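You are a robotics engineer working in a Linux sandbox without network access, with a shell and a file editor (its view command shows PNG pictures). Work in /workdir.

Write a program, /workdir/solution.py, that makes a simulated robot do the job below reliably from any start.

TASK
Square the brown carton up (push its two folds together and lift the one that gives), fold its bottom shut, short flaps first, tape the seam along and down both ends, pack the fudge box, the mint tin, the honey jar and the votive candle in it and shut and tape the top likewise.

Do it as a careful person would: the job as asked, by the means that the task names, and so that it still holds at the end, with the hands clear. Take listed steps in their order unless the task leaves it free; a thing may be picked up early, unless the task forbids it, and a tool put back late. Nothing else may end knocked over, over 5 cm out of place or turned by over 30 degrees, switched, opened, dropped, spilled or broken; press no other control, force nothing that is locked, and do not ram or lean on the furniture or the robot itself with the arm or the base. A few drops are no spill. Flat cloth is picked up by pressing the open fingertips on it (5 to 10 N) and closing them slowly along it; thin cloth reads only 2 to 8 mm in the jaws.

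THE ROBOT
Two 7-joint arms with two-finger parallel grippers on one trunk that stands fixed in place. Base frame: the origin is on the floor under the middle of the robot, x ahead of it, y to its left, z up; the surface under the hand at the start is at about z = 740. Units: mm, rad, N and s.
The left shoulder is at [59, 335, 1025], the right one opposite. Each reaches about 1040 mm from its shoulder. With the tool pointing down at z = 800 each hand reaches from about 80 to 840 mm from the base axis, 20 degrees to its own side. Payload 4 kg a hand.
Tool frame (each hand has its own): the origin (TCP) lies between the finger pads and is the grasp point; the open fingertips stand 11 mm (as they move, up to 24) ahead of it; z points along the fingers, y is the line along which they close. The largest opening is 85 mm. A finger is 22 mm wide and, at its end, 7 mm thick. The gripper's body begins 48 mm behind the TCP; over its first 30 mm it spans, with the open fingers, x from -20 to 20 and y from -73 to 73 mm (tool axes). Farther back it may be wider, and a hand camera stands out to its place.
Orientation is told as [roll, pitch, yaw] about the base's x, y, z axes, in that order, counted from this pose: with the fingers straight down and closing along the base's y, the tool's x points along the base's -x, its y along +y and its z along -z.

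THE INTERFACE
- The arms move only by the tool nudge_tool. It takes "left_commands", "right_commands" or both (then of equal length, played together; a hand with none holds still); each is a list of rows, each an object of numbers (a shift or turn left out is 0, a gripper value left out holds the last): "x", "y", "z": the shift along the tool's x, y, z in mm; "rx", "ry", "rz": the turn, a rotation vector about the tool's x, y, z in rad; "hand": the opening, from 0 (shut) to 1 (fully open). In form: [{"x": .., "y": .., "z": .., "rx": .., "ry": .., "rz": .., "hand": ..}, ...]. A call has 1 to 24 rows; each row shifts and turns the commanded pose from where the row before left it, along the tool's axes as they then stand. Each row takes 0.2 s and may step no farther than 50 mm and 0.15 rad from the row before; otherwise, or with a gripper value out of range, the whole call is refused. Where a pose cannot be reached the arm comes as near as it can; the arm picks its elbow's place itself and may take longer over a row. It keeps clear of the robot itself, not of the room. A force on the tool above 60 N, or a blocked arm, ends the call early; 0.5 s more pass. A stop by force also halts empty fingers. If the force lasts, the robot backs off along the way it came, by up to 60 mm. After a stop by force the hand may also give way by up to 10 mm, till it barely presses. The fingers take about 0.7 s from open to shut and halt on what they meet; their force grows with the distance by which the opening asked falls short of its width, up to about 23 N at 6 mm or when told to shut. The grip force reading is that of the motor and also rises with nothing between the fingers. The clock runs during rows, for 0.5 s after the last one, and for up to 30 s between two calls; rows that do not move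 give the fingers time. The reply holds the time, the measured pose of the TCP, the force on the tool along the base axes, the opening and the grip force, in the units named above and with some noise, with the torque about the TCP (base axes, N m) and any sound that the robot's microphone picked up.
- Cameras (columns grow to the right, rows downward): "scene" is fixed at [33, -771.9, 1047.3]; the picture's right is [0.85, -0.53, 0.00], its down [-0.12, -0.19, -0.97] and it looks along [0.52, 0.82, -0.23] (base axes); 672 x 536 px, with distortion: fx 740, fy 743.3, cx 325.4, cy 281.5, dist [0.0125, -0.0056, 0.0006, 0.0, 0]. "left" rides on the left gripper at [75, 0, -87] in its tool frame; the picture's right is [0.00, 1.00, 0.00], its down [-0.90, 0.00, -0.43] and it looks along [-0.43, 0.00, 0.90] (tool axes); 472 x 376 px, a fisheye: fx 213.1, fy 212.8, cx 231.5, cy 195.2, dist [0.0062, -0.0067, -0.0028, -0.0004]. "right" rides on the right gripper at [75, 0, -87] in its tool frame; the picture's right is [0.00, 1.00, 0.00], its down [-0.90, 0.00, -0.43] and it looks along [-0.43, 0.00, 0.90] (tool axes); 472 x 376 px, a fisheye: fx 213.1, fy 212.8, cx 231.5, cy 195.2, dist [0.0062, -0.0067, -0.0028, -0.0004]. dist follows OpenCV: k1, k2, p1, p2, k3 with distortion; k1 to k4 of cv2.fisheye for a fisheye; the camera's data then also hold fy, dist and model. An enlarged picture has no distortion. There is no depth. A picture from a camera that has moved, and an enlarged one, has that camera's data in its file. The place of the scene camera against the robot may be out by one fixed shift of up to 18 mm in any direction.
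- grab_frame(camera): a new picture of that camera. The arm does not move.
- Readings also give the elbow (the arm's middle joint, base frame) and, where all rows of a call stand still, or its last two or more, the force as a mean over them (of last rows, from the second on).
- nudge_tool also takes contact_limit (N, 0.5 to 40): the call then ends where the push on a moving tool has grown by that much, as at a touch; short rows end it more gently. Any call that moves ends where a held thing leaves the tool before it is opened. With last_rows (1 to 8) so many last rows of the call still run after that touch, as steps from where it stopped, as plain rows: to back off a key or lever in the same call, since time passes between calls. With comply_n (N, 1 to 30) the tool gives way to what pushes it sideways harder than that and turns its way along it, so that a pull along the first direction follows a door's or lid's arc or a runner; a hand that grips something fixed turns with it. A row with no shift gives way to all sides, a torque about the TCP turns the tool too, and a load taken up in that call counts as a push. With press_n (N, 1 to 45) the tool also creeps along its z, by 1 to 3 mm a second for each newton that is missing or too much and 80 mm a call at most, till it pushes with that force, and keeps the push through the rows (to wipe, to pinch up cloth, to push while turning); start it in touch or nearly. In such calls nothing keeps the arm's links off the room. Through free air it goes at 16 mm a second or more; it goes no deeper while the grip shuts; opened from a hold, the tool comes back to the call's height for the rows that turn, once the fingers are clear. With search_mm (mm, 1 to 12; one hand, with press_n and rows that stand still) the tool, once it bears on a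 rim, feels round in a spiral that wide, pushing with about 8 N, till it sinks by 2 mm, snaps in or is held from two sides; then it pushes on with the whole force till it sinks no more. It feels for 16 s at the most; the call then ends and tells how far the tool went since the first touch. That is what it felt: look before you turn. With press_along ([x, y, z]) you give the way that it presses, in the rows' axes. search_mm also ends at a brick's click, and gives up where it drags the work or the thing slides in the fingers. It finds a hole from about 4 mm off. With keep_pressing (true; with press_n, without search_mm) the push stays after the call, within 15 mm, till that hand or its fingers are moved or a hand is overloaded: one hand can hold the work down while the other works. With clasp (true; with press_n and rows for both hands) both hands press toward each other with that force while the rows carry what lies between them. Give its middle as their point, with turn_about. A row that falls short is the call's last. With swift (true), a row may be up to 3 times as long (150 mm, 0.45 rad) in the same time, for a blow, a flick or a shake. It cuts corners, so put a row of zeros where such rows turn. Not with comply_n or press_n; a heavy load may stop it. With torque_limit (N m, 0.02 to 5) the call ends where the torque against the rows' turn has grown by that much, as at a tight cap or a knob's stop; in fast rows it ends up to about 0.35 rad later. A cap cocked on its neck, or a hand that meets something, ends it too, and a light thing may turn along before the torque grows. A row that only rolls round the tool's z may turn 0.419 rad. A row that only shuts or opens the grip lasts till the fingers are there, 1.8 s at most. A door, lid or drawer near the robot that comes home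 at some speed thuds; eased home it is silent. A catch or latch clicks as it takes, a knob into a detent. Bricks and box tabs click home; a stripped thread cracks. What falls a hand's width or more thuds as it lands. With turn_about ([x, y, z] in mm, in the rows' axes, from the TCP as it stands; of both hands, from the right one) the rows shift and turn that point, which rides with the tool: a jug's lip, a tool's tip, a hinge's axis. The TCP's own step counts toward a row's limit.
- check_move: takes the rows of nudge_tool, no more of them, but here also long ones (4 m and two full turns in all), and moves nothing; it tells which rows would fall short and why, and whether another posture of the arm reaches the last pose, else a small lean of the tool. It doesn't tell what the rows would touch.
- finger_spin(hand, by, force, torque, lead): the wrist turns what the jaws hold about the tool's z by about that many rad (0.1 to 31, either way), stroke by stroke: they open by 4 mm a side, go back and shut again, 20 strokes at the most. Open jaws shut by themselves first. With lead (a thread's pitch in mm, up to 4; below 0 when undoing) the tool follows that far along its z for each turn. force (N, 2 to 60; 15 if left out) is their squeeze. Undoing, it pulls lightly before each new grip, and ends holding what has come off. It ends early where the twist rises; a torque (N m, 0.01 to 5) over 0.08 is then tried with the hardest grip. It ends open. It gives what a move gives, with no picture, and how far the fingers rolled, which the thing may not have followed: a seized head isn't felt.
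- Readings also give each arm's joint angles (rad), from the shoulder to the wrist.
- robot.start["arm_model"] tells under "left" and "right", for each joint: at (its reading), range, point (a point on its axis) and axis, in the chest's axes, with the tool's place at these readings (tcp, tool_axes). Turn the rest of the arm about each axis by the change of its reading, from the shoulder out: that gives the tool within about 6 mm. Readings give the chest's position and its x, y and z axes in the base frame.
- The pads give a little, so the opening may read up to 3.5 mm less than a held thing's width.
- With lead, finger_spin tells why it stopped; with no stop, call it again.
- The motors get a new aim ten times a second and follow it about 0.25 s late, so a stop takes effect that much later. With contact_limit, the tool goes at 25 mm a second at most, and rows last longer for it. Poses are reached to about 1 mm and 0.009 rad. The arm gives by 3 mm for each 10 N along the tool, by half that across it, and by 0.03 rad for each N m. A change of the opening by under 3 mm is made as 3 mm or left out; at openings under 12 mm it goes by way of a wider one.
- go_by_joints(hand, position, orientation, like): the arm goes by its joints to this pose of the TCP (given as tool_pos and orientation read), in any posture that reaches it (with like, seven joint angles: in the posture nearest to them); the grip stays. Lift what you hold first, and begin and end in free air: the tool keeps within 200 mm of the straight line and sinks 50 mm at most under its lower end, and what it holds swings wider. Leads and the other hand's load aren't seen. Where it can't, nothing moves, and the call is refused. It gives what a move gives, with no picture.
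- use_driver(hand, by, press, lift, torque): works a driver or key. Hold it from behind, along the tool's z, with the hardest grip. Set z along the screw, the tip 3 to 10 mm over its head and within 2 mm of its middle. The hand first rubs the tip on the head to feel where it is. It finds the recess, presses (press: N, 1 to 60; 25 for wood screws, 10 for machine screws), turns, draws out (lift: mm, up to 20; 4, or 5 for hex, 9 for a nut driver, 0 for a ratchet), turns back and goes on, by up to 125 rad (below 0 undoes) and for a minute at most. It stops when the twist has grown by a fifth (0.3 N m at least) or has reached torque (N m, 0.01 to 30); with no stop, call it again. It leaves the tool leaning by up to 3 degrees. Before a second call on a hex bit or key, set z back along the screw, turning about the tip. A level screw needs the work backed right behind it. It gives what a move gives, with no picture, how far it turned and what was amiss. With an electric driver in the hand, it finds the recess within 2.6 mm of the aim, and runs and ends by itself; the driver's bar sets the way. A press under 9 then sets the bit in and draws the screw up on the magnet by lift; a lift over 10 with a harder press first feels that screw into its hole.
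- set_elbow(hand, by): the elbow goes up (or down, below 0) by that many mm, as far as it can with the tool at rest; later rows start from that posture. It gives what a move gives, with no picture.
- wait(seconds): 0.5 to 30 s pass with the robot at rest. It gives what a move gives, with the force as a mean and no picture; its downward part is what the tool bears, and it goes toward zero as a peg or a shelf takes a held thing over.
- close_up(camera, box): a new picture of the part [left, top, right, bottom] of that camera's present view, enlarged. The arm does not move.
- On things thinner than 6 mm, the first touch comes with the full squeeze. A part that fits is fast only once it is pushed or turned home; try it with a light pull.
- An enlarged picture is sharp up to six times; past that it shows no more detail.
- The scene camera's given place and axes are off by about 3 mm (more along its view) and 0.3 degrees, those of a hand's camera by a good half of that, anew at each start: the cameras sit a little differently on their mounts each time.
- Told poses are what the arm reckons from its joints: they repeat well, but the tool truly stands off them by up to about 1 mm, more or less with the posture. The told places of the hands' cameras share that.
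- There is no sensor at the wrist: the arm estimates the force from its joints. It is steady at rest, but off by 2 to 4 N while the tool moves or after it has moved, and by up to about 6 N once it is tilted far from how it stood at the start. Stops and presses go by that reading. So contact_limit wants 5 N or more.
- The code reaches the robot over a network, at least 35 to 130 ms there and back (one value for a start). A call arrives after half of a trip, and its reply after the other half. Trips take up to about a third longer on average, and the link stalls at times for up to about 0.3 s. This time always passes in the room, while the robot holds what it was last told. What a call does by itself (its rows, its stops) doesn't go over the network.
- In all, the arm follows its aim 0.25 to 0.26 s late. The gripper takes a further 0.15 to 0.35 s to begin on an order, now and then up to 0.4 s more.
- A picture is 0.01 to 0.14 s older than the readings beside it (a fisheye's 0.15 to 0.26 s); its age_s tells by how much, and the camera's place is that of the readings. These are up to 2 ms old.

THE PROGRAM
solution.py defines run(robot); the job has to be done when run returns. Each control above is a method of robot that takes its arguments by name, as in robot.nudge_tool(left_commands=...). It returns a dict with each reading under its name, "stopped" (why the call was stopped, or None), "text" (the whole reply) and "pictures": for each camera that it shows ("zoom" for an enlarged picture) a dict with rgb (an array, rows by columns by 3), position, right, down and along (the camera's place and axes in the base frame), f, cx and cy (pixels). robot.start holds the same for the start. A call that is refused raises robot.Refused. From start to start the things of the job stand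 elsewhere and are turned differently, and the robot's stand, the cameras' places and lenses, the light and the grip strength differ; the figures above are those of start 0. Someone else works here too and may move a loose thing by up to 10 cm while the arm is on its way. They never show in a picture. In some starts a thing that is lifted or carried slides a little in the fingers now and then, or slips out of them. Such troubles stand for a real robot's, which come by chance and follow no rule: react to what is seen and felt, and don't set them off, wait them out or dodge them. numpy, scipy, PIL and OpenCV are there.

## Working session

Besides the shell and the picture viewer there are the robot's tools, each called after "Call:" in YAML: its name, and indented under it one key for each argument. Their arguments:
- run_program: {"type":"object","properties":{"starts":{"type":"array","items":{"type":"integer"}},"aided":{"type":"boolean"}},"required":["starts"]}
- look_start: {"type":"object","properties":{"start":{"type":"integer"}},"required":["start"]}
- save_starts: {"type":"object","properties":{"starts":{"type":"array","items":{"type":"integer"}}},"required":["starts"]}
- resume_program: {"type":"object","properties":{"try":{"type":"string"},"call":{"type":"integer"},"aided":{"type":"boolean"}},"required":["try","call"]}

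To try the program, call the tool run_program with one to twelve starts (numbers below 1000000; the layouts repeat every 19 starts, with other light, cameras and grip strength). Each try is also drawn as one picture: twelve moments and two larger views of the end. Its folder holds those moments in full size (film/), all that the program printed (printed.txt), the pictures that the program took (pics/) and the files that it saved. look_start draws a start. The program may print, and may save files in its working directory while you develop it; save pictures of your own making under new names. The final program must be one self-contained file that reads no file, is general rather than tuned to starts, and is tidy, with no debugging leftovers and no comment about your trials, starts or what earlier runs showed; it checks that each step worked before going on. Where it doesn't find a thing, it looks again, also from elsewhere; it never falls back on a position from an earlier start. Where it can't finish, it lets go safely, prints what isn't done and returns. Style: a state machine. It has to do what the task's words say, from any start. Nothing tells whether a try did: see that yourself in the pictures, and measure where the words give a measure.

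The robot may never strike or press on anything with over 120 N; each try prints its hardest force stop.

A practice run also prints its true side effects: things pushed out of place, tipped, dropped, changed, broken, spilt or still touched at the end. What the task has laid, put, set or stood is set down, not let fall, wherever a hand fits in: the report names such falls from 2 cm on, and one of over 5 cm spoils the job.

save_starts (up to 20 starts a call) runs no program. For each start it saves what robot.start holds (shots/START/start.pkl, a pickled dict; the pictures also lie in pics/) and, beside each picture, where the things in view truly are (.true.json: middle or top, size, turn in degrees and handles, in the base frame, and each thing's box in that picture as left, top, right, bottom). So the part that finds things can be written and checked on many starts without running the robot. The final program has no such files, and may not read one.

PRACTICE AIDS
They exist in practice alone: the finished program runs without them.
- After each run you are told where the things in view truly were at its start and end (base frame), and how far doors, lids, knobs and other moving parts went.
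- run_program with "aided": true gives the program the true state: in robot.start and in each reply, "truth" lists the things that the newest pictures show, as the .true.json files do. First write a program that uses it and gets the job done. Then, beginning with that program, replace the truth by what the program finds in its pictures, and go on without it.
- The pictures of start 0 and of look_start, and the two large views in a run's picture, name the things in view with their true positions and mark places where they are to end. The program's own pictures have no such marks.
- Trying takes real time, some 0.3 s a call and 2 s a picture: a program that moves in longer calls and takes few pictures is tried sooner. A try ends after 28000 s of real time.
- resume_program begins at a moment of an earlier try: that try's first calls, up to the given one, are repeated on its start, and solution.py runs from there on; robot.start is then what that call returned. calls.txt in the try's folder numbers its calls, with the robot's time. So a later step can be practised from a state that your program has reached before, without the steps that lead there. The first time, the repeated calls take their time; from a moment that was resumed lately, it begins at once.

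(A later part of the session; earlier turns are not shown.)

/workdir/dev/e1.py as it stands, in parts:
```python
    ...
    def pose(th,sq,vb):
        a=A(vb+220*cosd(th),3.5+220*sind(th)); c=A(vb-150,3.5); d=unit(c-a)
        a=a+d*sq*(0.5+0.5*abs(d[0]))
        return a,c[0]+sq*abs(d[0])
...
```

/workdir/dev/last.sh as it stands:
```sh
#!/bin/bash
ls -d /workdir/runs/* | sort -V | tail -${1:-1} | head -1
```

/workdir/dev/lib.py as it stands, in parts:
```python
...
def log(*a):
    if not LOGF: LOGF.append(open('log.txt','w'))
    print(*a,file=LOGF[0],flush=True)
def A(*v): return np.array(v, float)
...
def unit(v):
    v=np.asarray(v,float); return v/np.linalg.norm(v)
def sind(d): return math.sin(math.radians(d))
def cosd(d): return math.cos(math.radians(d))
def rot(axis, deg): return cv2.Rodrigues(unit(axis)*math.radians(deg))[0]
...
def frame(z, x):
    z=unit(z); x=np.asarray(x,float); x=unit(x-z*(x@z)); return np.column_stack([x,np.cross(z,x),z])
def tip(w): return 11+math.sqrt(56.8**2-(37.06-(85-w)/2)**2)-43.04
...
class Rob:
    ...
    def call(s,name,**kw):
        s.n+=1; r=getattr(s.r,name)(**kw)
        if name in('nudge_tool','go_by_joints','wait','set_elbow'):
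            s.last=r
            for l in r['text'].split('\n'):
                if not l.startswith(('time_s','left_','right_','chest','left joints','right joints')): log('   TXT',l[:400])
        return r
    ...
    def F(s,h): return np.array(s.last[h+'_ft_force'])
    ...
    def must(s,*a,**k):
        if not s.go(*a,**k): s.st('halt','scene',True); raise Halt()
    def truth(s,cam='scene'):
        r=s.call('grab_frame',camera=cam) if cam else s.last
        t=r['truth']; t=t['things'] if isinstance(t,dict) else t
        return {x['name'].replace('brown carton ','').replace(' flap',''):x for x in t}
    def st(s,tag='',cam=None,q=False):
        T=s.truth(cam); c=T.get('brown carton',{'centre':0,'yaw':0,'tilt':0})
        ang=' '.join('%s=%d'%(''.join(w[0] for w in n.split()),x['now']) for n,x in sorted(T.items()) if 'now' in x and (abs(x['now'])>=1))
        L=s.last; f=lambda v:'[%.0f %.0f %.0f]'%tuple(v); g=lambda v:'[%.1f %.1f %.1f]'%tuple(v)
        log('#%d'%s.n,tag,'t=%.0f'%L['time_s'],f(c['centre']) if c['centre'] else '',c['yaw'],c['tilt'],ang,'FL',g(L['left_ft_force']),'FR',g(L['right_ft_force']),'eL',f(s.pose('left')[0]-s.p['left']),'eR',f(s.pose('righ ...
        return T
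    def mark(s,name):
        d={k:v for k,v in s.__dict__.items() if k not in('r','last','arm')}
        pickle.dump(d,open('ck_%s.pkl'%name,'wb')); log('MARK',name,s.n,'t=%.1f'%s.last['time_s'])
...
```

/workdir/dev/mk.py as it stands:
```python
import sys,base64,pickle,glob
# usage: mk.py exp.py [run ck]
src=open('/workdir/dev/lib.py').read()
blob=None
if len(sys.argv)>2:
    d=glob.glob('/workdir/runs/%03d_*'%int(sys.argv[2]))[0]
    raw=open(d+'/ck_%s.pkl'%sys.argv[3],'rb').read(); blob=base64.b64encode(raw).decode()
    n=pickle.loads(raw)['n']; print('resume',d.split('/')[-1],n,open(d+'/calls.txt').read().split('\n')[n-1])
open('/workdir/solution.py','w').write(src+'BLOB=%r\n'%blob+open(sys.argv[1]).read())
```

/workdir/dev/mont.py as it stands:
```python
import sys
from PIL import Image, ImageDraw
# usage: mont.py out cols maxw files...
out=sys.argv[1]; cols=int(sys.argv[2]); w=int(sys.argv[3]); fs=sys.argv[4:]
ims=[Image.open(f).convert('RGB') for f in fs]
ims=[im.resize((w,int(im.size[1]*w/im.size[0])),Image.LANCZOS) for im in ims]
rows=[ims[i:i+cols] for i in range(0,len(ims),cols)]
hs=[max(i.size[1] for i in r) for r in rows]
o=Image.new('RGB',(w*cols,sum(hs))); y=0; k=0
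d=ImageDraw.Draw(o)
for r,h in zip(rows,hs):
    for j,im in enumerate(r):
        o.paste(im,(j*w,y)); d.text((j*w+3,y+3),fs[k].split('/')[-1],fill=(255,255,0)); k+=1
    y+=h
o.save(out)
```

```bash
cd /workdir; cat $(dev/last.sh)/log.txt
```

```text
#54 at t=97 [401 -96 866] -173.0 90 bb=-1 bw=92 fb=-1 lw=87 rb=107 rw=87 FL [1.1 1.9 -0.5] FR [0.3 -1.3 2.8] eL [-0 -1 1] eR [0 1 -1] g 0/18 0/18 [ 1.4   0.45  1.    1.77 -0.89  1.02 -1.74] [ 0.2   0.3   0.54  1.84 -0.57  1.3  -0.88]
#55 a 30 t=98 [402 -96 866] -173.0 90 bb=25 bw=92 fb=28 lw=87 rb=105 rw=87 FL [-1.0 8.6 0.5] FR [2.4 -9.7 1.4] eL [1 2 0] eR [2 -4 0] g 0/13 0/13
#56 a 60 t=100 [402 -96 866] -173.0 90 bb=55 bt=1 bw=92 fb=55 lw=87 rb=105 rw=87 FL [-0.4 9.6 2.3] FR [0.4 -8.4 3.8] eL [1 2 3] eR [2 -2 1] g 0/13 0/13
#57 a 90 t=101 [402 -95 866] -173.0 90 bb=85 bw=92 fb=83 ft=1 lw=87 rb=105 rw=87 FL [1.1 4.1 4.4] FR [2.3 -3.2 7.0] eL [1 -1 4] eR [2 0 2] g 0/14 0/13
#58 a 98 t=102 [402 -95 866] -173.0 90 bb=90 bw=92 fb=90 ft=1 lw=87 rb=105 rw=87 FL [1.2 1.6 4.3] FR [2.1 -2.8 9.8] eL [2 -1 5] eR [2 1 5] g 0/13 0/13
#59 pic t=102 [402 -95 866] -173.0 90 bb=90 bw=92 fb=90 ft=1 lw=87 rb=105 rw=87 FL [1.2 1.6 4.3] FR [2.1 -2.8 9.8] eL [2 -1 5] eR [2 1 5] g 0/13 0/13
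#60 moved t=103 [422 -174 888] -174.0 101 bb=90 bt=14 bw=92 fb=90 ft=-1 lt=2 lw=87 rb=105 rt=-1 rw=87 FL [0.9 7.2 13.7] FR [-2.1 2.2 15.8] eL [2 -1 15] eR [0 4 6] g 0/14 0/13 [ 1.23  0.68  0.69  1.69 -1.52  0.83 -1.38] [-0.1   0.57  0.48  1.83 -0.82  1.5  -0.47]
#62 rest t=105 [418 -153 866] -174.0 90 bb=48 bt=5 bw=92 fb=48 ft=-1 lt=1 lw=87 rb=91 rt=-1 rw=87 FL [-0.1 2.0 -1.6] FR [0.0 -2.0 0.5] eL [1 -1 1] eR [0 0 -0] g 0/18 0/18
front bottom [421.0, -182.0, 942.0] [418.0, -153.0, 917.0]
back bottom [425.0, -278.0, 942.0] [428.0, -306.0, 917.0]
right bottom [350.0, -239.0, 912.0] [312.0, -242.0, 913.0]
back wall [428.0, -306.0, 866.0] [319.0, -316.0, 866.0]
right wall [312.0, -242.0, 866.0] [309.0, -167.0, 866.0]
left wall [534.0, -218.0, 866.0] [537.0, -293.0, 866.0]
front top [418.0, -152.0, 778.0] [418.0, -153.0, 816.0]
back top [428.0, -302.0, 778.0] [428.0, -306.0, 816.0]
right top [311.0, -242.0, 781.0] [312.0, -242.0, 820.0]
left top [533.0, -218.0, 781.0] [534.0, -218.0, 820.0]
MARK long 62 t=104.9
#64 above t=109 [418 -153 866] -174.0 90 bb=48 bt=5 bw=92 fb=48 ft=-1 lt=1 lw=87 rb=91 rt=-1 rw=87 FL [0.1 1.7 -0.8] FR [0.8 0.4 0.9] eL [0 -1 2] eR [1 1 -1] g 0/19 51/0 [ 1.35  0.56  0.9   1.49 -1.    1.07 -1.89] [-0.33  0.64  0.22  1.62 -0.17  0.9   1.24]
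{'name': 'green tape gun', 'centre': [527.0, -513.0, 769.0], 'size': [307.0, 125.0, 58.0], 'yaw': 36.0, 'tilt': 0, 'foot_top_z': [740.0, 798.0], 'handles': [[461.0, -582.0, 769.0]]}
#68 grip t=113 [418 -153 866] -174.0 90 bb=48 bt=5 bw=92 fb=48 ft=-1 lt=1 lw=87 rb=91 rt=-1 rw=87 FL [0.5 1.8 -1.0] FR [0.4 -0.6 0.4] eL [1 -1 2] eR [1 1 -2] g 0/19 22/23
{'name': 'green tape gun', 'centre': [527.0, -512.0, 769.0], 'size': [307.0, 125.0, 58.0], 'yaw': 36.0, 'tilt': 0, 'foot_top_z': [740.0, 798.0], 'handles': [[461.0, -581.0, 769.0]]}
#70 lift t=116 [418 -153 866] -174.0 90 bb=48 bt=5 bw=92 fb=48 ft=-1 lt=1 lw=87 rb=91 rt=-1 rw=87 FL [0.3 1.7 -0.9] FR [-0.6 1.2 -3.5] eL [1 -1 1] eR [1 1 -1] g 0/19 22/23
{'name': 'green tape gun', 'centre': [528.0, -511.0, 792.0], 'size': [307.0, 125.0, 58.0], 'yaw': 36.0, 'tilt': 9, 'foot_top_z': [738.0, 846.0], 'handles': [[464.0, -579.0, 807.0]]} [-0.5, -0.06, 0.04]
#73 lift t=120 [418 -153 866] -174.0 90 bb=48 bt=5 bw=92 fb=48 ft=-1 lt=1 lw=87 rb=91 rt=-1 rw=87 FL [1.4 1.4 -0.9] FR [1.1 -0.8 -4.4] eL [0 -1 1] eR [0 1 -2] g 0/19 22/23
{'name': 'green tape gun', 'centre': [525.0, -513.0, 886.0], 'size': [307.0, 125.0, 58.0], 'yaw': 36.0, 'tilt': 42, 'foot_top_z': [762.0, 1011.0], 'handles': [[480.0, -568.0, 949.0]]} [-0.39, 0.14, 0.19]
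MARK gun 73 t=120.4
```

```bash
cd /workdir; d=$(dev/last.sh); ls $d/pics $d/film; python3 dev/mont.py pics/m.png 3 460 $(ls $d/pics/*.png | tail -6)
```

```text
/workdir/runs/022_start0/film:
00_51s.png
01_57s.png
02_69s.png
03_74s.png
04_80s.png
05_86s.png
06_95s.png
07_97s.png
08_102s.png
09_105s.png
10_117s.png
11_121s.png

/workdir/runs/022_start0/pics:
070_scene.json
070_scene.png
074_scene.json
074_scene.png
079_scene.json
079_scene.png
082_scene.json
082_scene.png
084_right.json
084_right.png
089_right.json
089_right.png
095_right.json
095_right.png
```

View /workdir/pics/m.png

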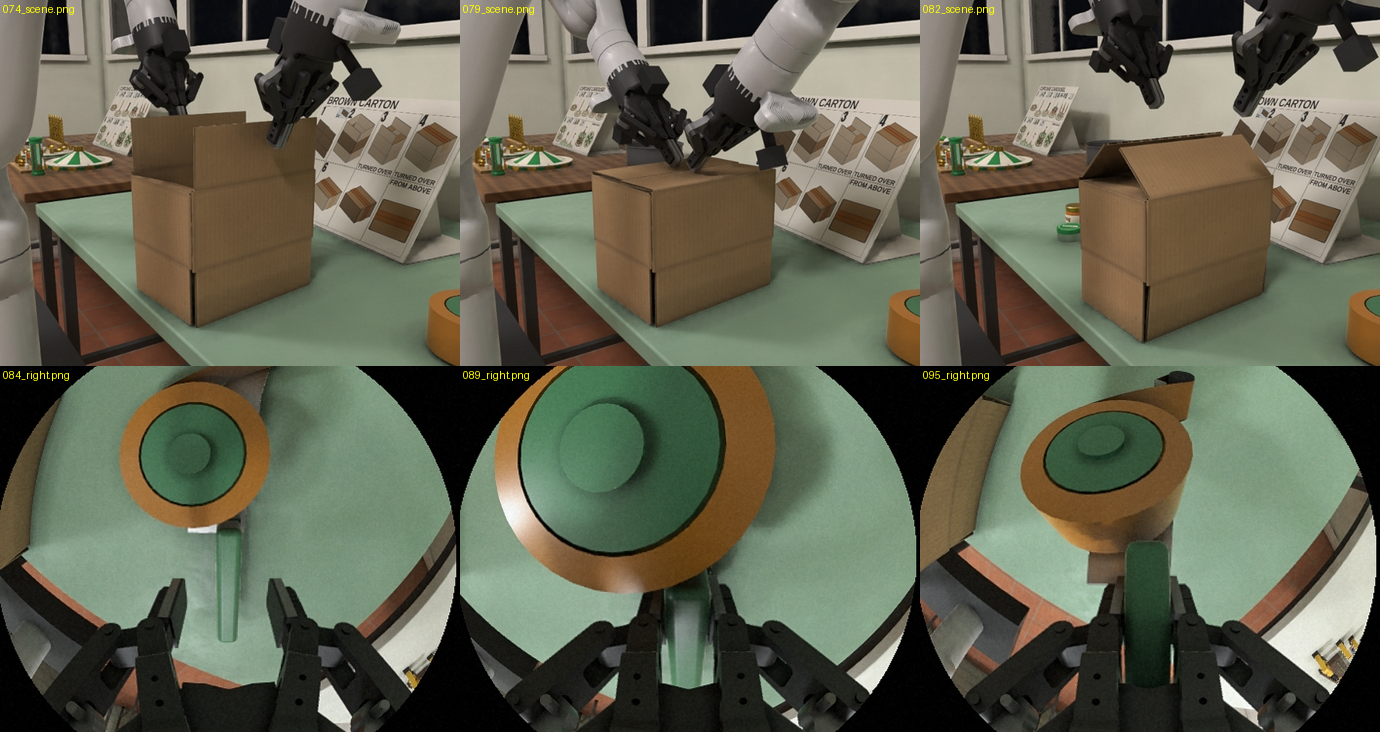

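```bash
cd /workdir; cat > dev/e2.py <<'E'
def main(b):
    c=A(423,-229.5,920.5); e1=unit(A(222,24,0)); e2=np.cross(Z,e1); b.c,b.e1,b.e2=c,e1,e2
    gu=A(cosd(36)*cosd(42),sind(36)*cosd(42),-sind(42)); gw=A(-sind(36),cosd(36),0); G=np.column_stack([gu,gw,np.cross(gu,gw)])
    p,R=b.pose('right'); b.Gt=R.T@G; b.rt=R.T@(A(525,-513,886)+141*gu-50*gw-p); log(b.rt)
    def gun(s,z,psi):
        G=rot(e2,-psi)@np.column_stack([-Z,e1,-e2]); R=G@b.Gt.T
        return (c+e1*s+Z*z-R@b.rt,R)
    b.must(right=[(b.p['right']+Z*80,None),gun(160,60,0)]); b.call('wait',seconds=1); T=b.st('vertical','right',q=True); log(T.get('green tape gun'),b.last['right_ft_torque'])
    Rl=rot(e2,-15)@frame(-Z,-e1)
    H=lambda z,w:(c-e1*65+Z*z-Rl[:,2]*tip(w),Rl,w/85)
    b.must(left=[H(80,62),H(42,62)]); b.st('roof',q=True)
    b.must(left=[H(28,62)],step=7); b.must(left=[H(28,44)]); b.st('h1'); b.must(left=[H(12,44)],step=8); b.must(left=[H(12,26)]); b.st('h2')
    b.must(left=[H(-8,26)],step=8); b.st('h3','scene'); b.st('pic','left')
    b.mark('hold')
    b.must(right=[gun(150,-45,0),gun(132,-45,0)],step=20); T=b.st('at wall','right'); log(T.get('green tape gun'))
    for s in (128,125,122,119):
        b.must(right=[gun(s,-45,0)]); b.st('s %d'%s)
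    for z in (-35,-20,-5):
        b.must(right=[gun(119,z,0)],step=5); b.st('z %d'%z)
    b.st('pic','right')
    for a in (30,60,90):
        b.must(right=[gun(112+7*cosd(a),-3+8*sind(a),0)],step=5); b.st('a %d'%a)
    for s in (90,50,10):
        b.must(right=[gun(s,5,0)],step=8); T=b.st('s %d'%s)
    log(T.get('green tape gun')); b.st('pic','left'); b.st('pic','right'); b.st('pic','scene')
    b.mark('half')
E
python3 dev/mk.py dev/e2.py 22 gun
```

```text
resume 022_start0 73 73 120.5 s grab_frame
```

Call:
resume_program:
  try: "022_start0"
  call: 73
  aided: true

```text
start 0: the program ran to its end; ended at 123 s after 2 calls; force stops 0; side effects: none; picture: runs/023_start0/film.png
truly, at the start (base frame, mm): brown carton middle [431.0, -118.0, 742.0], turned -86.0 degrees; fudge box middle [534.0, 71.0, 755.0], turned -25.0 degrees; brown carton inside top [386.0, -121.0, 818.0], turned -86.0 degrees; mint tin middle [408.0, 101.0, 752.0], turned 139.0 degrees; honey jar middle [459.0, 184.0, 761.0], turned -97.0 degrees; votive candle middle [539.0, 175.0, 759.0], turned -90.0 degrees; brown carton back top flap middle [530.0, -261.0, 751.0], turned to 0.0 degrees (shut 90.0, open 0.0); brown carton back wall middle [442.0, -268.0, 751.0], turned to 178.0 degrees (shut 90.0, open 0.0); brown carton right top flap middle [529.0, -296.0, 744.0], turned to -0.0 degrees (shut 90.0, open 0.0); brown carton right wall middle [444.0, -303.0, 744.0], turned to 2.0 degrees (shut 90.0, open 0.0); brown carton front top flap middle [519.0, -112.0, 742.0], turned to 0.0 degrees (shut 90.0, open 0.0); brown carton left top flap middle [513.0, -77.0, 748.0], turned to 0.0 degrees (shut 90.0, open 0.0); brown carton left wall middle [428.0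, -83.0, 748.0], turned to 2.0 degrees (shut 90.0, open 0.0); brown carton back bottom flap middle [353.0, -274.0, 751.0], turned to 0.0 degrees (shut 90.0, open 0.0); brown carton right bottom flap middle [360.0, -309.0, 744.0], turned to -0.0 degrees (shut 90.0, open 0.0); brown carton front bottom flap middle [342.0, -125.0, 742.0], turned to 0.0 degrees (shut 90.0, open 0.0)
truly, at the end (base frame, mm): brown carton middle [378.0, -92.0, 866.0], turned -156.0 degrees; fudge box middle [534.0, 71.0, 755.0], turned -25.0 degrees; brown carton inside top [409.0, -162.0, 911.0], turned -156.0 degrees; mint tin middle [408.0, 101.0, 752.0], turned 139.0 degrees; honey jar middle [459.0, 184.0, 761.0], turned -97.0 degrees; votive candle middle [539.0, 175.0, 759.0], turned -90.0 degrees; brown carton back bottom flap middle [423.0, -209.0, 943.0], turned to 48.3 degrees (shut 90.0, open 0.0); brown carton front bottom flap middle [390.0, -118.0, 943.0], turned to 48.1 degrees (shut 90.0, open 0.0); brown carton left bottom flap middle [473.0, -133.0, 914.0], turned to 89.3 degrees (shut 90.0, open 0.0); brown carton right bottom flap middle [339.0, -195.0, 912.0], turned to 91.8 degrees (shut 90.0, open 0.0); brown carton back wall middle [434.0, -235.0, 866.0], turned to 92.6 degrees (shut 90.0, open 0.0); brown carton left wall middle [509.0, -119.0, 866.0], turned to 87.4 degrees (shut 90.0, open 0.0); brown carton right wall middle [304.0, -209.0, 866.0], turned to 87.4 degrees (shut 90.0, open 0.0); brown carton back top flap middle [433.0, -233.0, 778.0], turned to 3.1 degrees (shut 90.0, open 0.0); brown carton front top flap middle [379.0, -93.0, 778.0], turned to 1.5 degrees (shut 90.0, open 0.0); brown carton left top flap middle [508.0, -119.0, 782.0], turned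 to 1.2 degrees (shut 90.0, open 0.0)
truly, parts that move: brown carton back top flap turns from 90 (shut) to 0 (open) degrees: 0 at the start, 0 to 14 on the way, 3.1 at the end; brown carton back wall turns from 90 (shut) to 0 (open) degrees: 178 at the start, 92.6 to 178 on the way, 92.6 at the end; brown carton right top flap turns from 90 (shut) to 0 (open) degrees: -0 at the start, -1.9 to 0.6 on the way, -1.4 at the end; brown carton right wall turns from 90 (shut) to 0 (open) degrees: 2 at the start, 2 to 87.4 on the way, 87.4 at the end; brown carton front top flap turns from 90 (shut) to 0 (open) degrees: 0 at the start, -1.4 to 1.6 on the way, 1.5 at the end; brown carton left top flap turns from 90 (shut) to 0 (open) degrees: 0 at the start, 0 to 1.2 on the way, 1.2 at the end; brown carton left wall turns from 90 (shut) to 0 (open) degrees: 2 at the start, 2 to 87.4 on the way, 87.4 at the end; brown carton back bottom flap turns from 90 (shut) to 0 (open) degrees: 0 at the start, -1.4 to 90.7 on the way, 48.3 at the end
```

```bash
cd /workdir; d=$(dev/last.sh); cat $d/log.txt | sed 's/bw=92 //; s/lw=87 //; s/rw=87 //'; python3 dev/mont.py pics/m.png 3 460 $(ls $d/pics/*.png | tail -6)
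```

```text
[147.44  32.66 132.65]
   TXT heard: thud
   TXT stopped in row 12 (right hand): the held thing left the tool; the commanded pose is now the measured one
STOP stopped in row 12 (right hand): the held thing left the tool; the commanded pose is now the measured one
#75 halt t=123 [378 -92 866] -156.0 90 bb=48 bt=3 fb=48 ft=1 lb=89 lt=1 rb=91 FL [1.1 1.5 -1.1] FR [-0.3 -1.5 -1.1] eL [0 0 0] eR [0 0 0] g 0/19 0/16 [ 1.36  0.57  0.92  1.49 -1.01  1.08 -1.88] [-0.13  0.6   0.37  0.96 -0.65  1.85 -0.26]
HALT
```

View /workdir/pics/m.png

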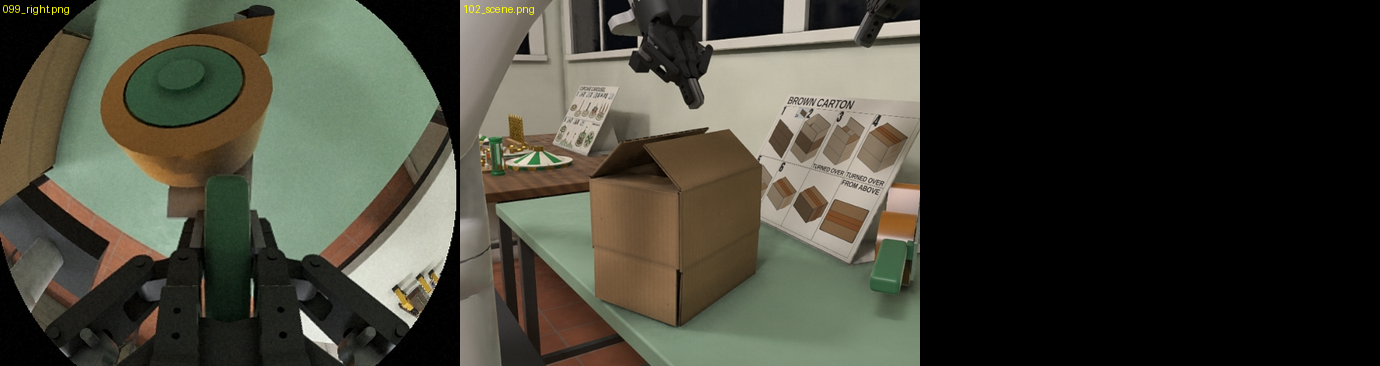

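```bash
cd /workdir; d=$(dev/last.sh); ls $d/film; cat $d/calls.txt | tail -3; python3 dev/mont.py pics/m.png 3 460 $(ls $d/film/*.png | tail -3)
```

```text
00_89s.png
01_95s.png
02_95s.png
03_100s.png
04_105s.png
05_110s.png
06_110s.png
07_117s.png
08_123s.png
09_123s.png
10_123s.png
11_123s.png
73 120.5 s grab_frame
74 123.3 s nudge_tool
75 123.3 s grab_frame
```

View /workdir/pics/m.png

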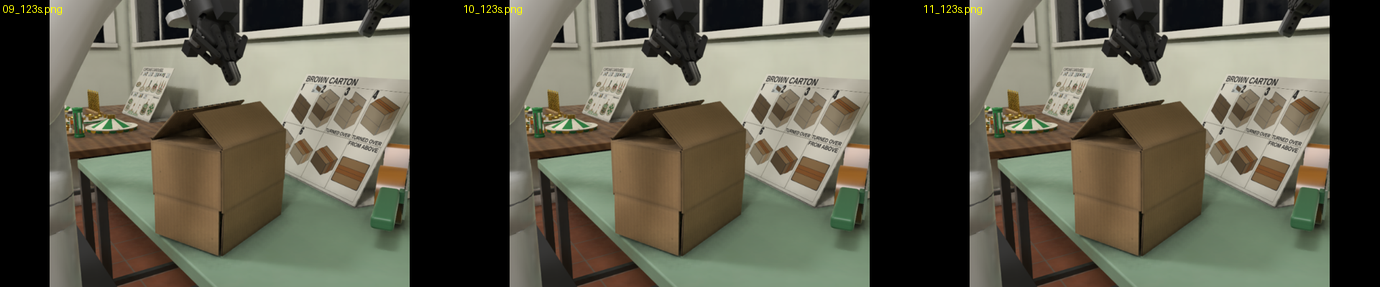

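```bash
cd /workdir; cat > dev/e2.py <<'E'
def main(b):
    def rep(tag,cam=None):
        T=b.truth(cam); g=T.get('green tape gun'); p,R=b.pose('right')
        if g is None: log(tag,'none'); return
        c=R.T@(np.array(g['centre'])-p); h=R.T@(np.array(g['handles'][0])-p)
        log(tag,'t=%.0f'%b.last['time_s'],'centre',c,'handle',h,'tilt',g['tilt'],g['foot_top_z'],'F',b.F('right'),b.last['right_ft_torque'],b.last['right_width'],b.last['right_gripper_force'])
    rep('start','right')
    for i in range(2): b.call('wait',seconds=4); rep('wait')
    gw=A(-sind(36),cosd(36),0)
    b.must(right=[(b.p['right']+Z*80,None)],step=20); rep('up')
    for i in range(4):
        b.must(right=[(None,rot(gw,12)@b.R['right'])],ang=0.07); rep('rot')
    rep('pic','right')
    for i in range(2): b.call('wait',seconds=4); rep('wait')
    b.must(right=[(b.p['right']+Z*100,None)]); rep('up fast')
    b.must(right=[(None,rot(Z,84-36+0)@b.R['right'])]); rep('yaw fast','right')
    b.must(right=[(b.p['right']-Y*100,None),(b.p['right'],None)]); rep('y fast')
    b.mark('hang')
E
python3 dev/mk.py dev/e2.py 22 gun
```

```text
resume 022_start0 73 73 120.5 s grab_frame
```

Call:
resume_program:
  try: "022_start0"
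  call: 73
  aided: true

```text
start 0: the program ran to its end; ended at 151 s after 15 calls; force stops 0; side effects: favor gun is still touched; picture: runs/024_start0/film.png
truly, at the start (base frame, mm): brown carton middle [431.0, -118.0, 742.0], turned -86.0 degrees; fudge box middle [534.0, 71.0, 755.0], turned -25.0 degrees; brown carton inside top [386.0, -121.0, 818.0], turned -86.0 degrees; mint tin middle [408.0, 101.0, 752.0], turned 139.0 degrees; honey jar middle [459.0, 184.0, 761.0], turned -97.0 degrees; votive candle middle [539.0, 175.0, 759.0], turned -90.0 degrees; brown carton back top flap middle [530.0, -261.0, 751.0], turned to 0.0 degrees (shut 90.0, open 0.0); brown carton back wall middle [442.0, -268.0, 751.0], turned to 178.0 degrees (shut 90.0, open 0.0); brown carton right top flap middle [529.0, -296.0, 744.0], turned to -0.0 degrees (shut 90.0, open 0.0); brown carton right wall middle [444.0, -303.0, 744.0], turned to 2.0 degrees (shut 90.0, open 0.0); brown carton front top flap middle [519.0, -112.0, 742.0], turned to 0.0 degrees (shut 90.0, open 0.0); brown carton left top flap middle [513.0, -77.0, 748.0], turned to 0.0 degrees (shut 90.0, open 0.0); brown carton left wall middle [428.0, -83.0, 748.0], turned to 2.0 degrees (shut 90.0, open 0.0); brown carton back bottom flap middle [353.0, -274.0, 751.0], turned to 0.0 degrees (shut 90.0, open 0.0); brown carton right bottom flap middle [360.0, -309.0, 744.0], turned to -0.0 degrees (shut 90.0, open 0.0); brown carton front bottom flap middle [342.0, -125.0, 742.0], turned to 0.0 degrees (shut 90.0, open 0.0)
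truly, at the end (base frame, mm): brown carton middle [418.0, -153.0, 866.0], turned -174.0 degrees; mint tin middle [408.0, 101.0, 752.0], turned 139.0 degrees; honey jar middle [459.0, 184.0, 761.0], turned -97.0 degrees; green tape gun middle [485.0, -550.0, 1047.0], turned 8.0 degrees; brown carton front bottom flap middle [421.0, -182.0, 942.0], turned to 48.4 degrees (shut 90.0, open 0.0); brown carton back bottom flap middle [425.0, -278.0, 942.0], turned to 48.4 degrees (shut 90.0, open 0.0); brown carton right bottom flap middle [350.0, -239.0, 912.0], turned to 91.8 degrees (shut 90.0, open 0.0); brown carton left bottom flap middle [496.0, -220.0, 914.0], turned to 89.3 degrees (shut 90.0, open 0.0); brown carton right wall middle [312.0, -242.0, 866.0], turned to 87.4 degrees (shut 90.0, open 0.0); brown carton back wall middle [428.0, -306.0, 866.0], turned to 92.6 degrees (shut 90.0, open 0.0); brown carton front top flap middle [418.0, -152.0, 778.0], turned to -1.2 degrees (shut 90.0, open 0.0); brown carton right top flap middle [311.0, -242.0, 781.0], turned to -1.4 degrees (shut 90.0, open 0.0); brown carton left top flap middle [533.0, -218.0, 781.0], turned to 1.3 degrees (shut 90.0, open 0.0); brown carton back top flap middle [428.0, -302.0, 778.0], turned to 5.8 degrees (shut 90.0, open 0.0)
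truly, parts that move: brown carton back top flap turns from 90 (shut) to 0 (open) degrees: 0 at the start, 0 to 5.8 on the way, 5.8 at the end; brown carton back wall turns from 90 (shut) to 0 (open) degrees: 178 at the start, 92.6 to 178 on the way, 92.6 at the end; brown carton right top flap turns from 90 (shut) to 0 (open) degrees: -0 at the start, -1.4 to -0 on the way, -1.4 at the end; brown carton right wall turns from 90 (shut) to 0 (open) degrees: 2 at the start, 2 to 87.4 on the way, 87.4 at the end; brown carton front top flap turns from 90 (shut) to 0 (open) degrees: 0 at the start, -1.2 to 0 on the way, -1.2 at the end; brown carton left top flap turns from 90 (shut) to 0 (open) degrees: 0 at the start, 0 to 1.3 on the way, 1.3 at the end; brown carton left wall turns from 90 (shut) to 0 (open) degrees: 2 at the start, 2 to 87.4 on the way, 87.4 at the end; brown carton back bottom flap turns from 90 (shut) to 0 (open) degrees: 0 at the start, 0 to 48.4 on the way, 48.4 at the end
```

```bash
cd /workdir; d=$(dev/last.sh); cat $d/log.txt | sed 's/bw=92 //; s/lw=87 //; s/rw=87 //'
```

```text
start t=120 centre [ 42.99 -17.77  38.57] handle [-25.76  -0.06 -24.5 ] tilt 42 [762.0, 1011.0] F [ 1.1 -0.7 -4.4] [-0.37, 0.15, 0.19] 22.0 22.5
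wait t=125 centre [ 42.99 -17.77  38.57] handle [-25.76  -0.06 -24.5 ] tilt 42 [762.0, 1011.0] F [ 1.1 -0.7 -4.4] [-0.4, 0.12, 0.19] 22.0 22.7
wait t=130 centre [ 42.99 -17.77  38.57] handle [-25.76  -0.06 -24.5 ] tilt 42 [762.0, 1011.0] F [ 1.  -0.7 -4.4] [-0.43, 0.13, 0.18] 22.0 22.6
up t=131 centre [ 43.48 -17.42  37.67] handle [-26.09  -0.3  -25.4 ] tilt 42 [842.0, 1092.0] F [ 1.3  0.8 -5. ] [-0.5, 0.3, -0.05] 22.0 22.5
rot t=132 centre [ 42.51 -17.15  37.62] handle [-26.13  -0.23 -24.82] tilt 54 [817.0, 1100.0] F [-0.7  1.1 -3.3] [-0.58, -0.06, 0.01] 22.0 22.8
rot t=133 centre [ 43.44 -17.17  37.34] handle [-26.12  -0.52 -24.68] tilt 66 [800.0, 1105.0] F [-0.1  1.8 -3.1] [-0.44, -0.12, -0.02] 22.0 22.9
rot t=134 centre [ 43.78 -17.12  37.98] handle [-26.54   0.16 -24.74] tilt 78 [792.0, 1105.0] F [-0.1  0.7 -2.2] [-0.28, -0.35, -0.07] 22.0 22.7
rot t=136 centre [ 43.04 -17.09  37.63] handle [-25.97  -0.19 -24.8 ] tilt 90 [794.0, 1101.0] F [-0.9  2.9 -3.2] [-0.37, -0.45, 0.2] 22.0 23.2
pic t=136 centre [ 43.78 -17.08  38.3 ] handle [-25.97  -0.19 -24.8 ] tilt 90 [794.0, 1101.0] F [-0.9  2.9 -3.2] [-0.37, -0.45, 0.2] 22.0 23.2
wait t=140 centre [ 43.67 -17.05  38.01] handle [-25.95  -0.29 -25.26] tilt 90 [793.0, 1101.0] F [-0.8  3.4 -2.6] [-0.41, -0.51, 0.27] 22.0 22.8
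wait t=145 centre [ 43.67 -17.05  38.01] handle [-25.95  -0.29 -25.26] tilt 90 [793.0, 1101.0] F [-0.7  3.4 -2.5] [-0.41, -0.49, 0.26] 22.0 22.7
up fast t=147 centre [ 43.18 -17.45  38.28] handle [-25.6    0.35 -24.32] tilt 90 [893.0, 1201.0] F [-1.9  3.1 -1.2] [-0.08, -0.59, 0.25] 22.0 23.3
yaw fast t=149 centre [ 42.98 -16.93  38.17] handle [-25.29   0.21 -24.96] tilt 90 [893.0, 1200.0] F [-0.9  2.1 -3.7] [0.07, -0.73, 0.17] 22.0 22.5
y fast t=151 centre [ 42.91 -17.01  38.39] handle [-25.35   0.13 -24.74] tilt 90 [893.0, 1200.0] F [ 2.9  2.3 -0.9] [0.25, -0.38, -0.29] 22.0 23.3
MARK hang 88 t=151.3
```

```bash
cd /workdir; ls; ls dev runs; cat dev/lib.py; cat dev/mk.py
```

```text
dev
pics
runs
shots
solution.py
start0
dev:
base.py
cam.py
e1.py
e2.py
last.sh
lib.py
mk.py
mont.py

runs:
002_start2
003_start0
004_start0
005_start0
006_start0
007_start0
008_start0
009_start0
010_start0
011_start0
012_start0
013_start0
014_start0
015_start0
016_start0
017_start0
018_start0
019_start0
020_start0
021_start0
022_start0
023_start0
024_start0
import math, pickle, base64
import numpy as np
import cv2
from scipy.spatial.transform import Rotation as Rot
np.set_printoptions(precision=2, suppress=True, linewidth=200)
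R0 = np.diag([-1.0, 1.0, -1.0])
LOGF=[]
def log(*a):
    if not LOGF: LOGF.append(open('log.txt','w'))
    print(*a,file=LOGF[0],flush=True)
def A(*v): return np.array(v, float)
X,Y,Z=np.eye(3)
HANDS=('left','right')
def unit(v):
    v=np.asarray(v,float); return v/np.linalg.norm(v)
def sind(d): return math.sin(math.radians(d))
def cosd(d): return math.cos(math.radians(d))
def rot(axis, deg): return cv2.Rodrigues(unit(axis)*math.radians(deg))[0]
def rotvec(R): return Rot.from_matrix(R).as_rotvec()
def rpy2R(o): return Rot.from_euler('xyz', o).as_matrix() @ R0
def R2rpy(R): return Rot.from_matrix(R@R0.T).as_euler('xyz')
def frame(z, x):
    z=unit(z); x=np.asarray(x,float); x=unit(x-z*(x@z)); return np.column_stack([x,np.cross(z,x),z])
def tip(w): return 11+math.sqrt(56.8**2-(37.06-(85-w)/2)**2)-43.04
class Halt(Exception): pass
class Arm:
    def __init__(s,start,h):
        m=start['arm_model'][h]; C=np.array(start['chest axes'],float).T; c=np.array(start['chest position'],float)
        s.at=np.array(m['at']); s.lo,s.hi=np.array(m['range']).T
        s.pt=np.array(m['point'])@C.T+c; s.ax=np.array([unit(a) for a in m['axis']])@C.T
        s.tcp=C@np.array(m['tcp'])+c; s.R=Rot.from_matrix(C@np.array(m['tool_axes']).T).as_matrix()
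    def fk(s,q):
        R=np.eye(3); t=np.zeros(3); pts=np.empty((7,3)); axs=np.empty((7,3))
        for i in range(7):
            pts[i]=R@s.pt[i]+t; axs[i]=R@s.ax[i]
            Q=cv2.Rodrigues(axs[i]*(q[i]-s.at[i]))[0]
            R=Q@R; t=Q@(t-pts[i])+pts[i]
        return R@s.tcp+t,R@s.R,pts,axs
    def ik(s,p,R,q,iters=40,clip=False):
        q=np.array(q,float)
        for _ in range(iters):
            pp,RR,pts,axs=s.fk(q)
            e=np.r_[(p-pp)/300,cv2.Rodrigues(R@RR.T)[0].ravel()]
            if np.linalg.norm(e)<2e-3: return q,True
            J=np.vstack([np.cross(axs,pp-pts).T/300,axs.T])
            d=J.T@np.linalg.solve(J@J.T+1e-3*np.eye(6),e)
            q=q+d*min(1,0.5/np.abs(d).max())
            if clip: q=np.clip(q,s.lo+0.02,s.hi-0.02)
        return q,False
    def postures(s,p,R,n=40):
        rng=np.random.default_rng(0); out=[]
        for _ in range(n):
            q0=rng.uniform([-1.5,0,-2,0.6,-2.5,-1.8,-3],[1.5,1.3,2,2.3,2.5,1.8,3])
            q,ok=s.ik(p,R,q0)
            q=(q+np.pi)%(2*np.pi)-np.pi
            m=np.minimum(q-s.lo,s.hi-q).min()
            if ok and m>0.03: out.append((min(m,0.7)+s.fk(q)[2][3][2]/300-0.1*abs(q[4])-0.1*abs(q[2]),q))
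        return [q for _,q in sorted(out,key=lambda x:-x[0])]
def blend(R,Q,extra=0):
    """swing/twist path from R to Q; returns (function of s, swing, twist)"""
    ax=np.cross(R[:,2],Q[:,2]); sw=math.atan2(np.linalg.norm(ax),R[:,2]@Q[:,2])
    ax=unit(ax) if np.linalg.norm(ax)>1e-9 else R[:,0]
    D=(cv2.Rodrigues(ax*sw)[0]@R).T@Q
    tw=math.atan2(D[1,0],D[0,0])+extra
    return (lambda s:cv2.Rodrigues(ax*sw*s)[0]@R@cv2.Rodrigues(Z*tw*s)[0]),sw,tw
class Rob:
    def __init__(s, robot):
        s.r=robot; s.last=robot.start; s.p={}; s.R={}; s.n=0; s.g={'left':1.0,'right':1.0}
        s.arm={h:Arm(robot.start,h) for h in HANDS}
        s.sync()
    def call(s,name,**kw):
        s.n+=1; r=getattr(s.r,name)(**kw)
        if name in('nudge_tool','go_by_joints','wait','set_elbow'):
            s.last=r
            for l in r['text'].split('\n'):
                if not l.startswith(('time_s','left_','right_','chest','left joints','right joints')): log('   TXT',l[:400])
        return r
    def sync(s,hs=HANDS):
        for h in hs: s.p[h],s.R[h]=s.pose(h)
    def pose(s,h): return np.array(s.last[h+'_tool_pos']),rpy2R(s.last[h+'_orientation'])
    def q(s,h): return np.array(s.last[h+'_joint angles'])
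    def F(s,h): return np.array(s.last[h+'_ft_force'])
    def jump(s,h,p,R,like=None):
        if like is None: like=s.arm[h].postures(p,R)[0]
        s.call('go_by_joints',hand=h,position=[float(v) for v in p],orientation=[float(v) for v in R2rpy(R)],like=[float(v) for v in like])
        log('jump',h,like,s.q(h)); s.sync([h])
    def play(s, poses, **kw):
        n=max(len(v) for v in poses.values())
        for k in range(0,n,24):
            args={}
            for h,v in poses.items():
                v=v+[v[-1]]*(n-len(v)); p,R=s.p[h],s.R[h]; rows=[]
                for q,Q,g in v[k:k+24]:
                    d=R.T@(q-p); rv=rotvec(R.T@Q)
                    row=dict(zip(('x','y','z','rx','ry','rz'),map(float,[*d,*rv])))
                    if g is not None: row['hand']=s.g[h]=float(g)
                    rows.append(row); p,R=q,Q
                args[h+'_commands']=rows; s.p[h],s.R[h]=p,R
            s.call('nudge_tool',**args,**kw)
            if s.last['stopped']:
                log('STOP',s.last['stopped']); s.sync(); return False
            if 'out of reach' in s.last['text']:
                log('SHORT',[s.q(h) for h in poses]); s.sync(poses); return False
            if 'press_n' in kw or 'comply_n' in kw: s.sync(poses)
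        return True
    def go(s,left=None,right=None,step=48,ang=0.145,**kw):
        """waypoints (p,R[,hand]); both hands reach their k-th waypoints together"""
        ways={h:list(w) for h,w in (('left',left),('right',right)) if w}
        out={h:[] for h in ways}; cur={h:(s.p[h],s.R[h]) for h in ways}; jq={h:s.q(h) for h in ways}
        for k in range(max(map(len,ways.values()))):
            seg={}; n=1
            for h,way in ways.items():
                w=way[k] if k<len(way) else (None,None); p,R=cur[h]
                q=p if w[0] is None else np.asarray(w[0],float); Q=R if w[1] is None else w[1]
                f,sw,tw=blend(R,Q); j=jq[h]
                m=int(np.linalg.norm(q-p)/120+(sw+abs(tw))/0.5)+1
                for i in range(1,m+1): j,_=s.arm[h].ik(p+(q-p)*i/m,f(i/m),j,8)
                if abs(j[6])>math.pi and sw+abs(tw)>0.5:
                    e=-2*math.pi*np.sign(j[6]); f,sw,tw=blend(R,Q,e*(s.arm[h].ax[6]@s.arm[h].R[:,2]>0 or -1)); j[6]+=e
                jq[h]=j
                n=max(n,math.ceil(max(np.linalg.norm(q-p)/step,math.hypot(sw,tw)/ang)-1e-6))
                seg[h]=(p,q,f,w[2] if len(w)>2 else None); cur[h]=(q,Q)
            for h,(p,q,f,g) in seg.items():
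                out[h]+=[(p+(q-p)*i/n,f(i/n),g) for i in range(1,n+1)]
        return s.play(out,**kw)
    def must(s,*a,**k):
        if not s.go(*a,**k): s.st('halt','scene',True); raise Halt()
    def truth(s,cam='scene'):
        r=s.call('grab_frame',camera=cam) if cam else s.last
        t=r['truth']; t=t['things'] if isinstance(t,dict) else t
        return {x['name'].replace('brown carton ','').replace(' flap',''):x for x in t}
    def st(s,tag='',cam=None,q=False):
        T=s.truth(cam); c=T.get('brown carton',{'centre':0,'yaw':0,'tilt':0})
        ang=' '.join('%s=%d'%(''.join(w[0] for w in n.split()),x['now']) for n,x in sorted(T.items()) if 'now' in x and (abs(x['now'])>=1))
        L=s.last; f=lambda v:'[%.0f %.0f %.0f]'%tuple(v); g=lambda v:'[%.1f %.1f %.1f]'%tuple(v)
        log('#%d'%s.n,tag,'t=%.0f'%L['time_s'],f(c['centre']) if c['centre'] else '',c['yaw'],c['tilt'],ang,'FL',g(L['left_ft_force']),'FR',g(L['right_ft_force']),'eL',f(s.pose('left')[0]-s.p['left']),'eR',f(s.pose('right')[0]-s.p['right']),'g %.0f/%.0f %.0f/%.0f'%(L['left_width'],L['left_gripper_force'],L['right_width'],L['right_gripper_force']),*([s.q('left'),s.q('right')] if q else []))
        return T
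    def mark(s,name):
        d={k:v for k,v in s.__dict__.items() if k not in('r','last','arm')}
        pickle.dump(d,open('ck_%s.pkl'%name,'wb')); log('MARK',name,s.n,'t=%.1f'%s.last['time_s'])
    def restore(s,blob):
        if blob: s.__dict__.update(pickle.loads(base64.b64decode(blob)))
def run(robot):
    b=Rob(robot); b.restore(BLOB)
    try: main(b)
    except Halt: log('HALT')
import sys,base64,pickle,glob
# usage: mk.py exp.py [run ck]
src=open('/workdir/dev/lib.py').read()
blob=None
if len(sys.argv)>2:
    d=glob.glob('/workdir/runs/%03d_*'%int(sys.argv[2]))[0]
    raw=open(d+'/ck_%s.pkl'%sys.argv[3],'rb').read(); blob=base64.b64encode(raw).decode()
    n=pickle.loads(raw)['n']; print('resume',d.split('/')[-1],n,open(d+'/calls.txt').read().split('\n')[n-1])
open('/workdir/solution.py','w').write(src+'BLOB=%r\n'%blob+open(sys.argv[1]).read())
```

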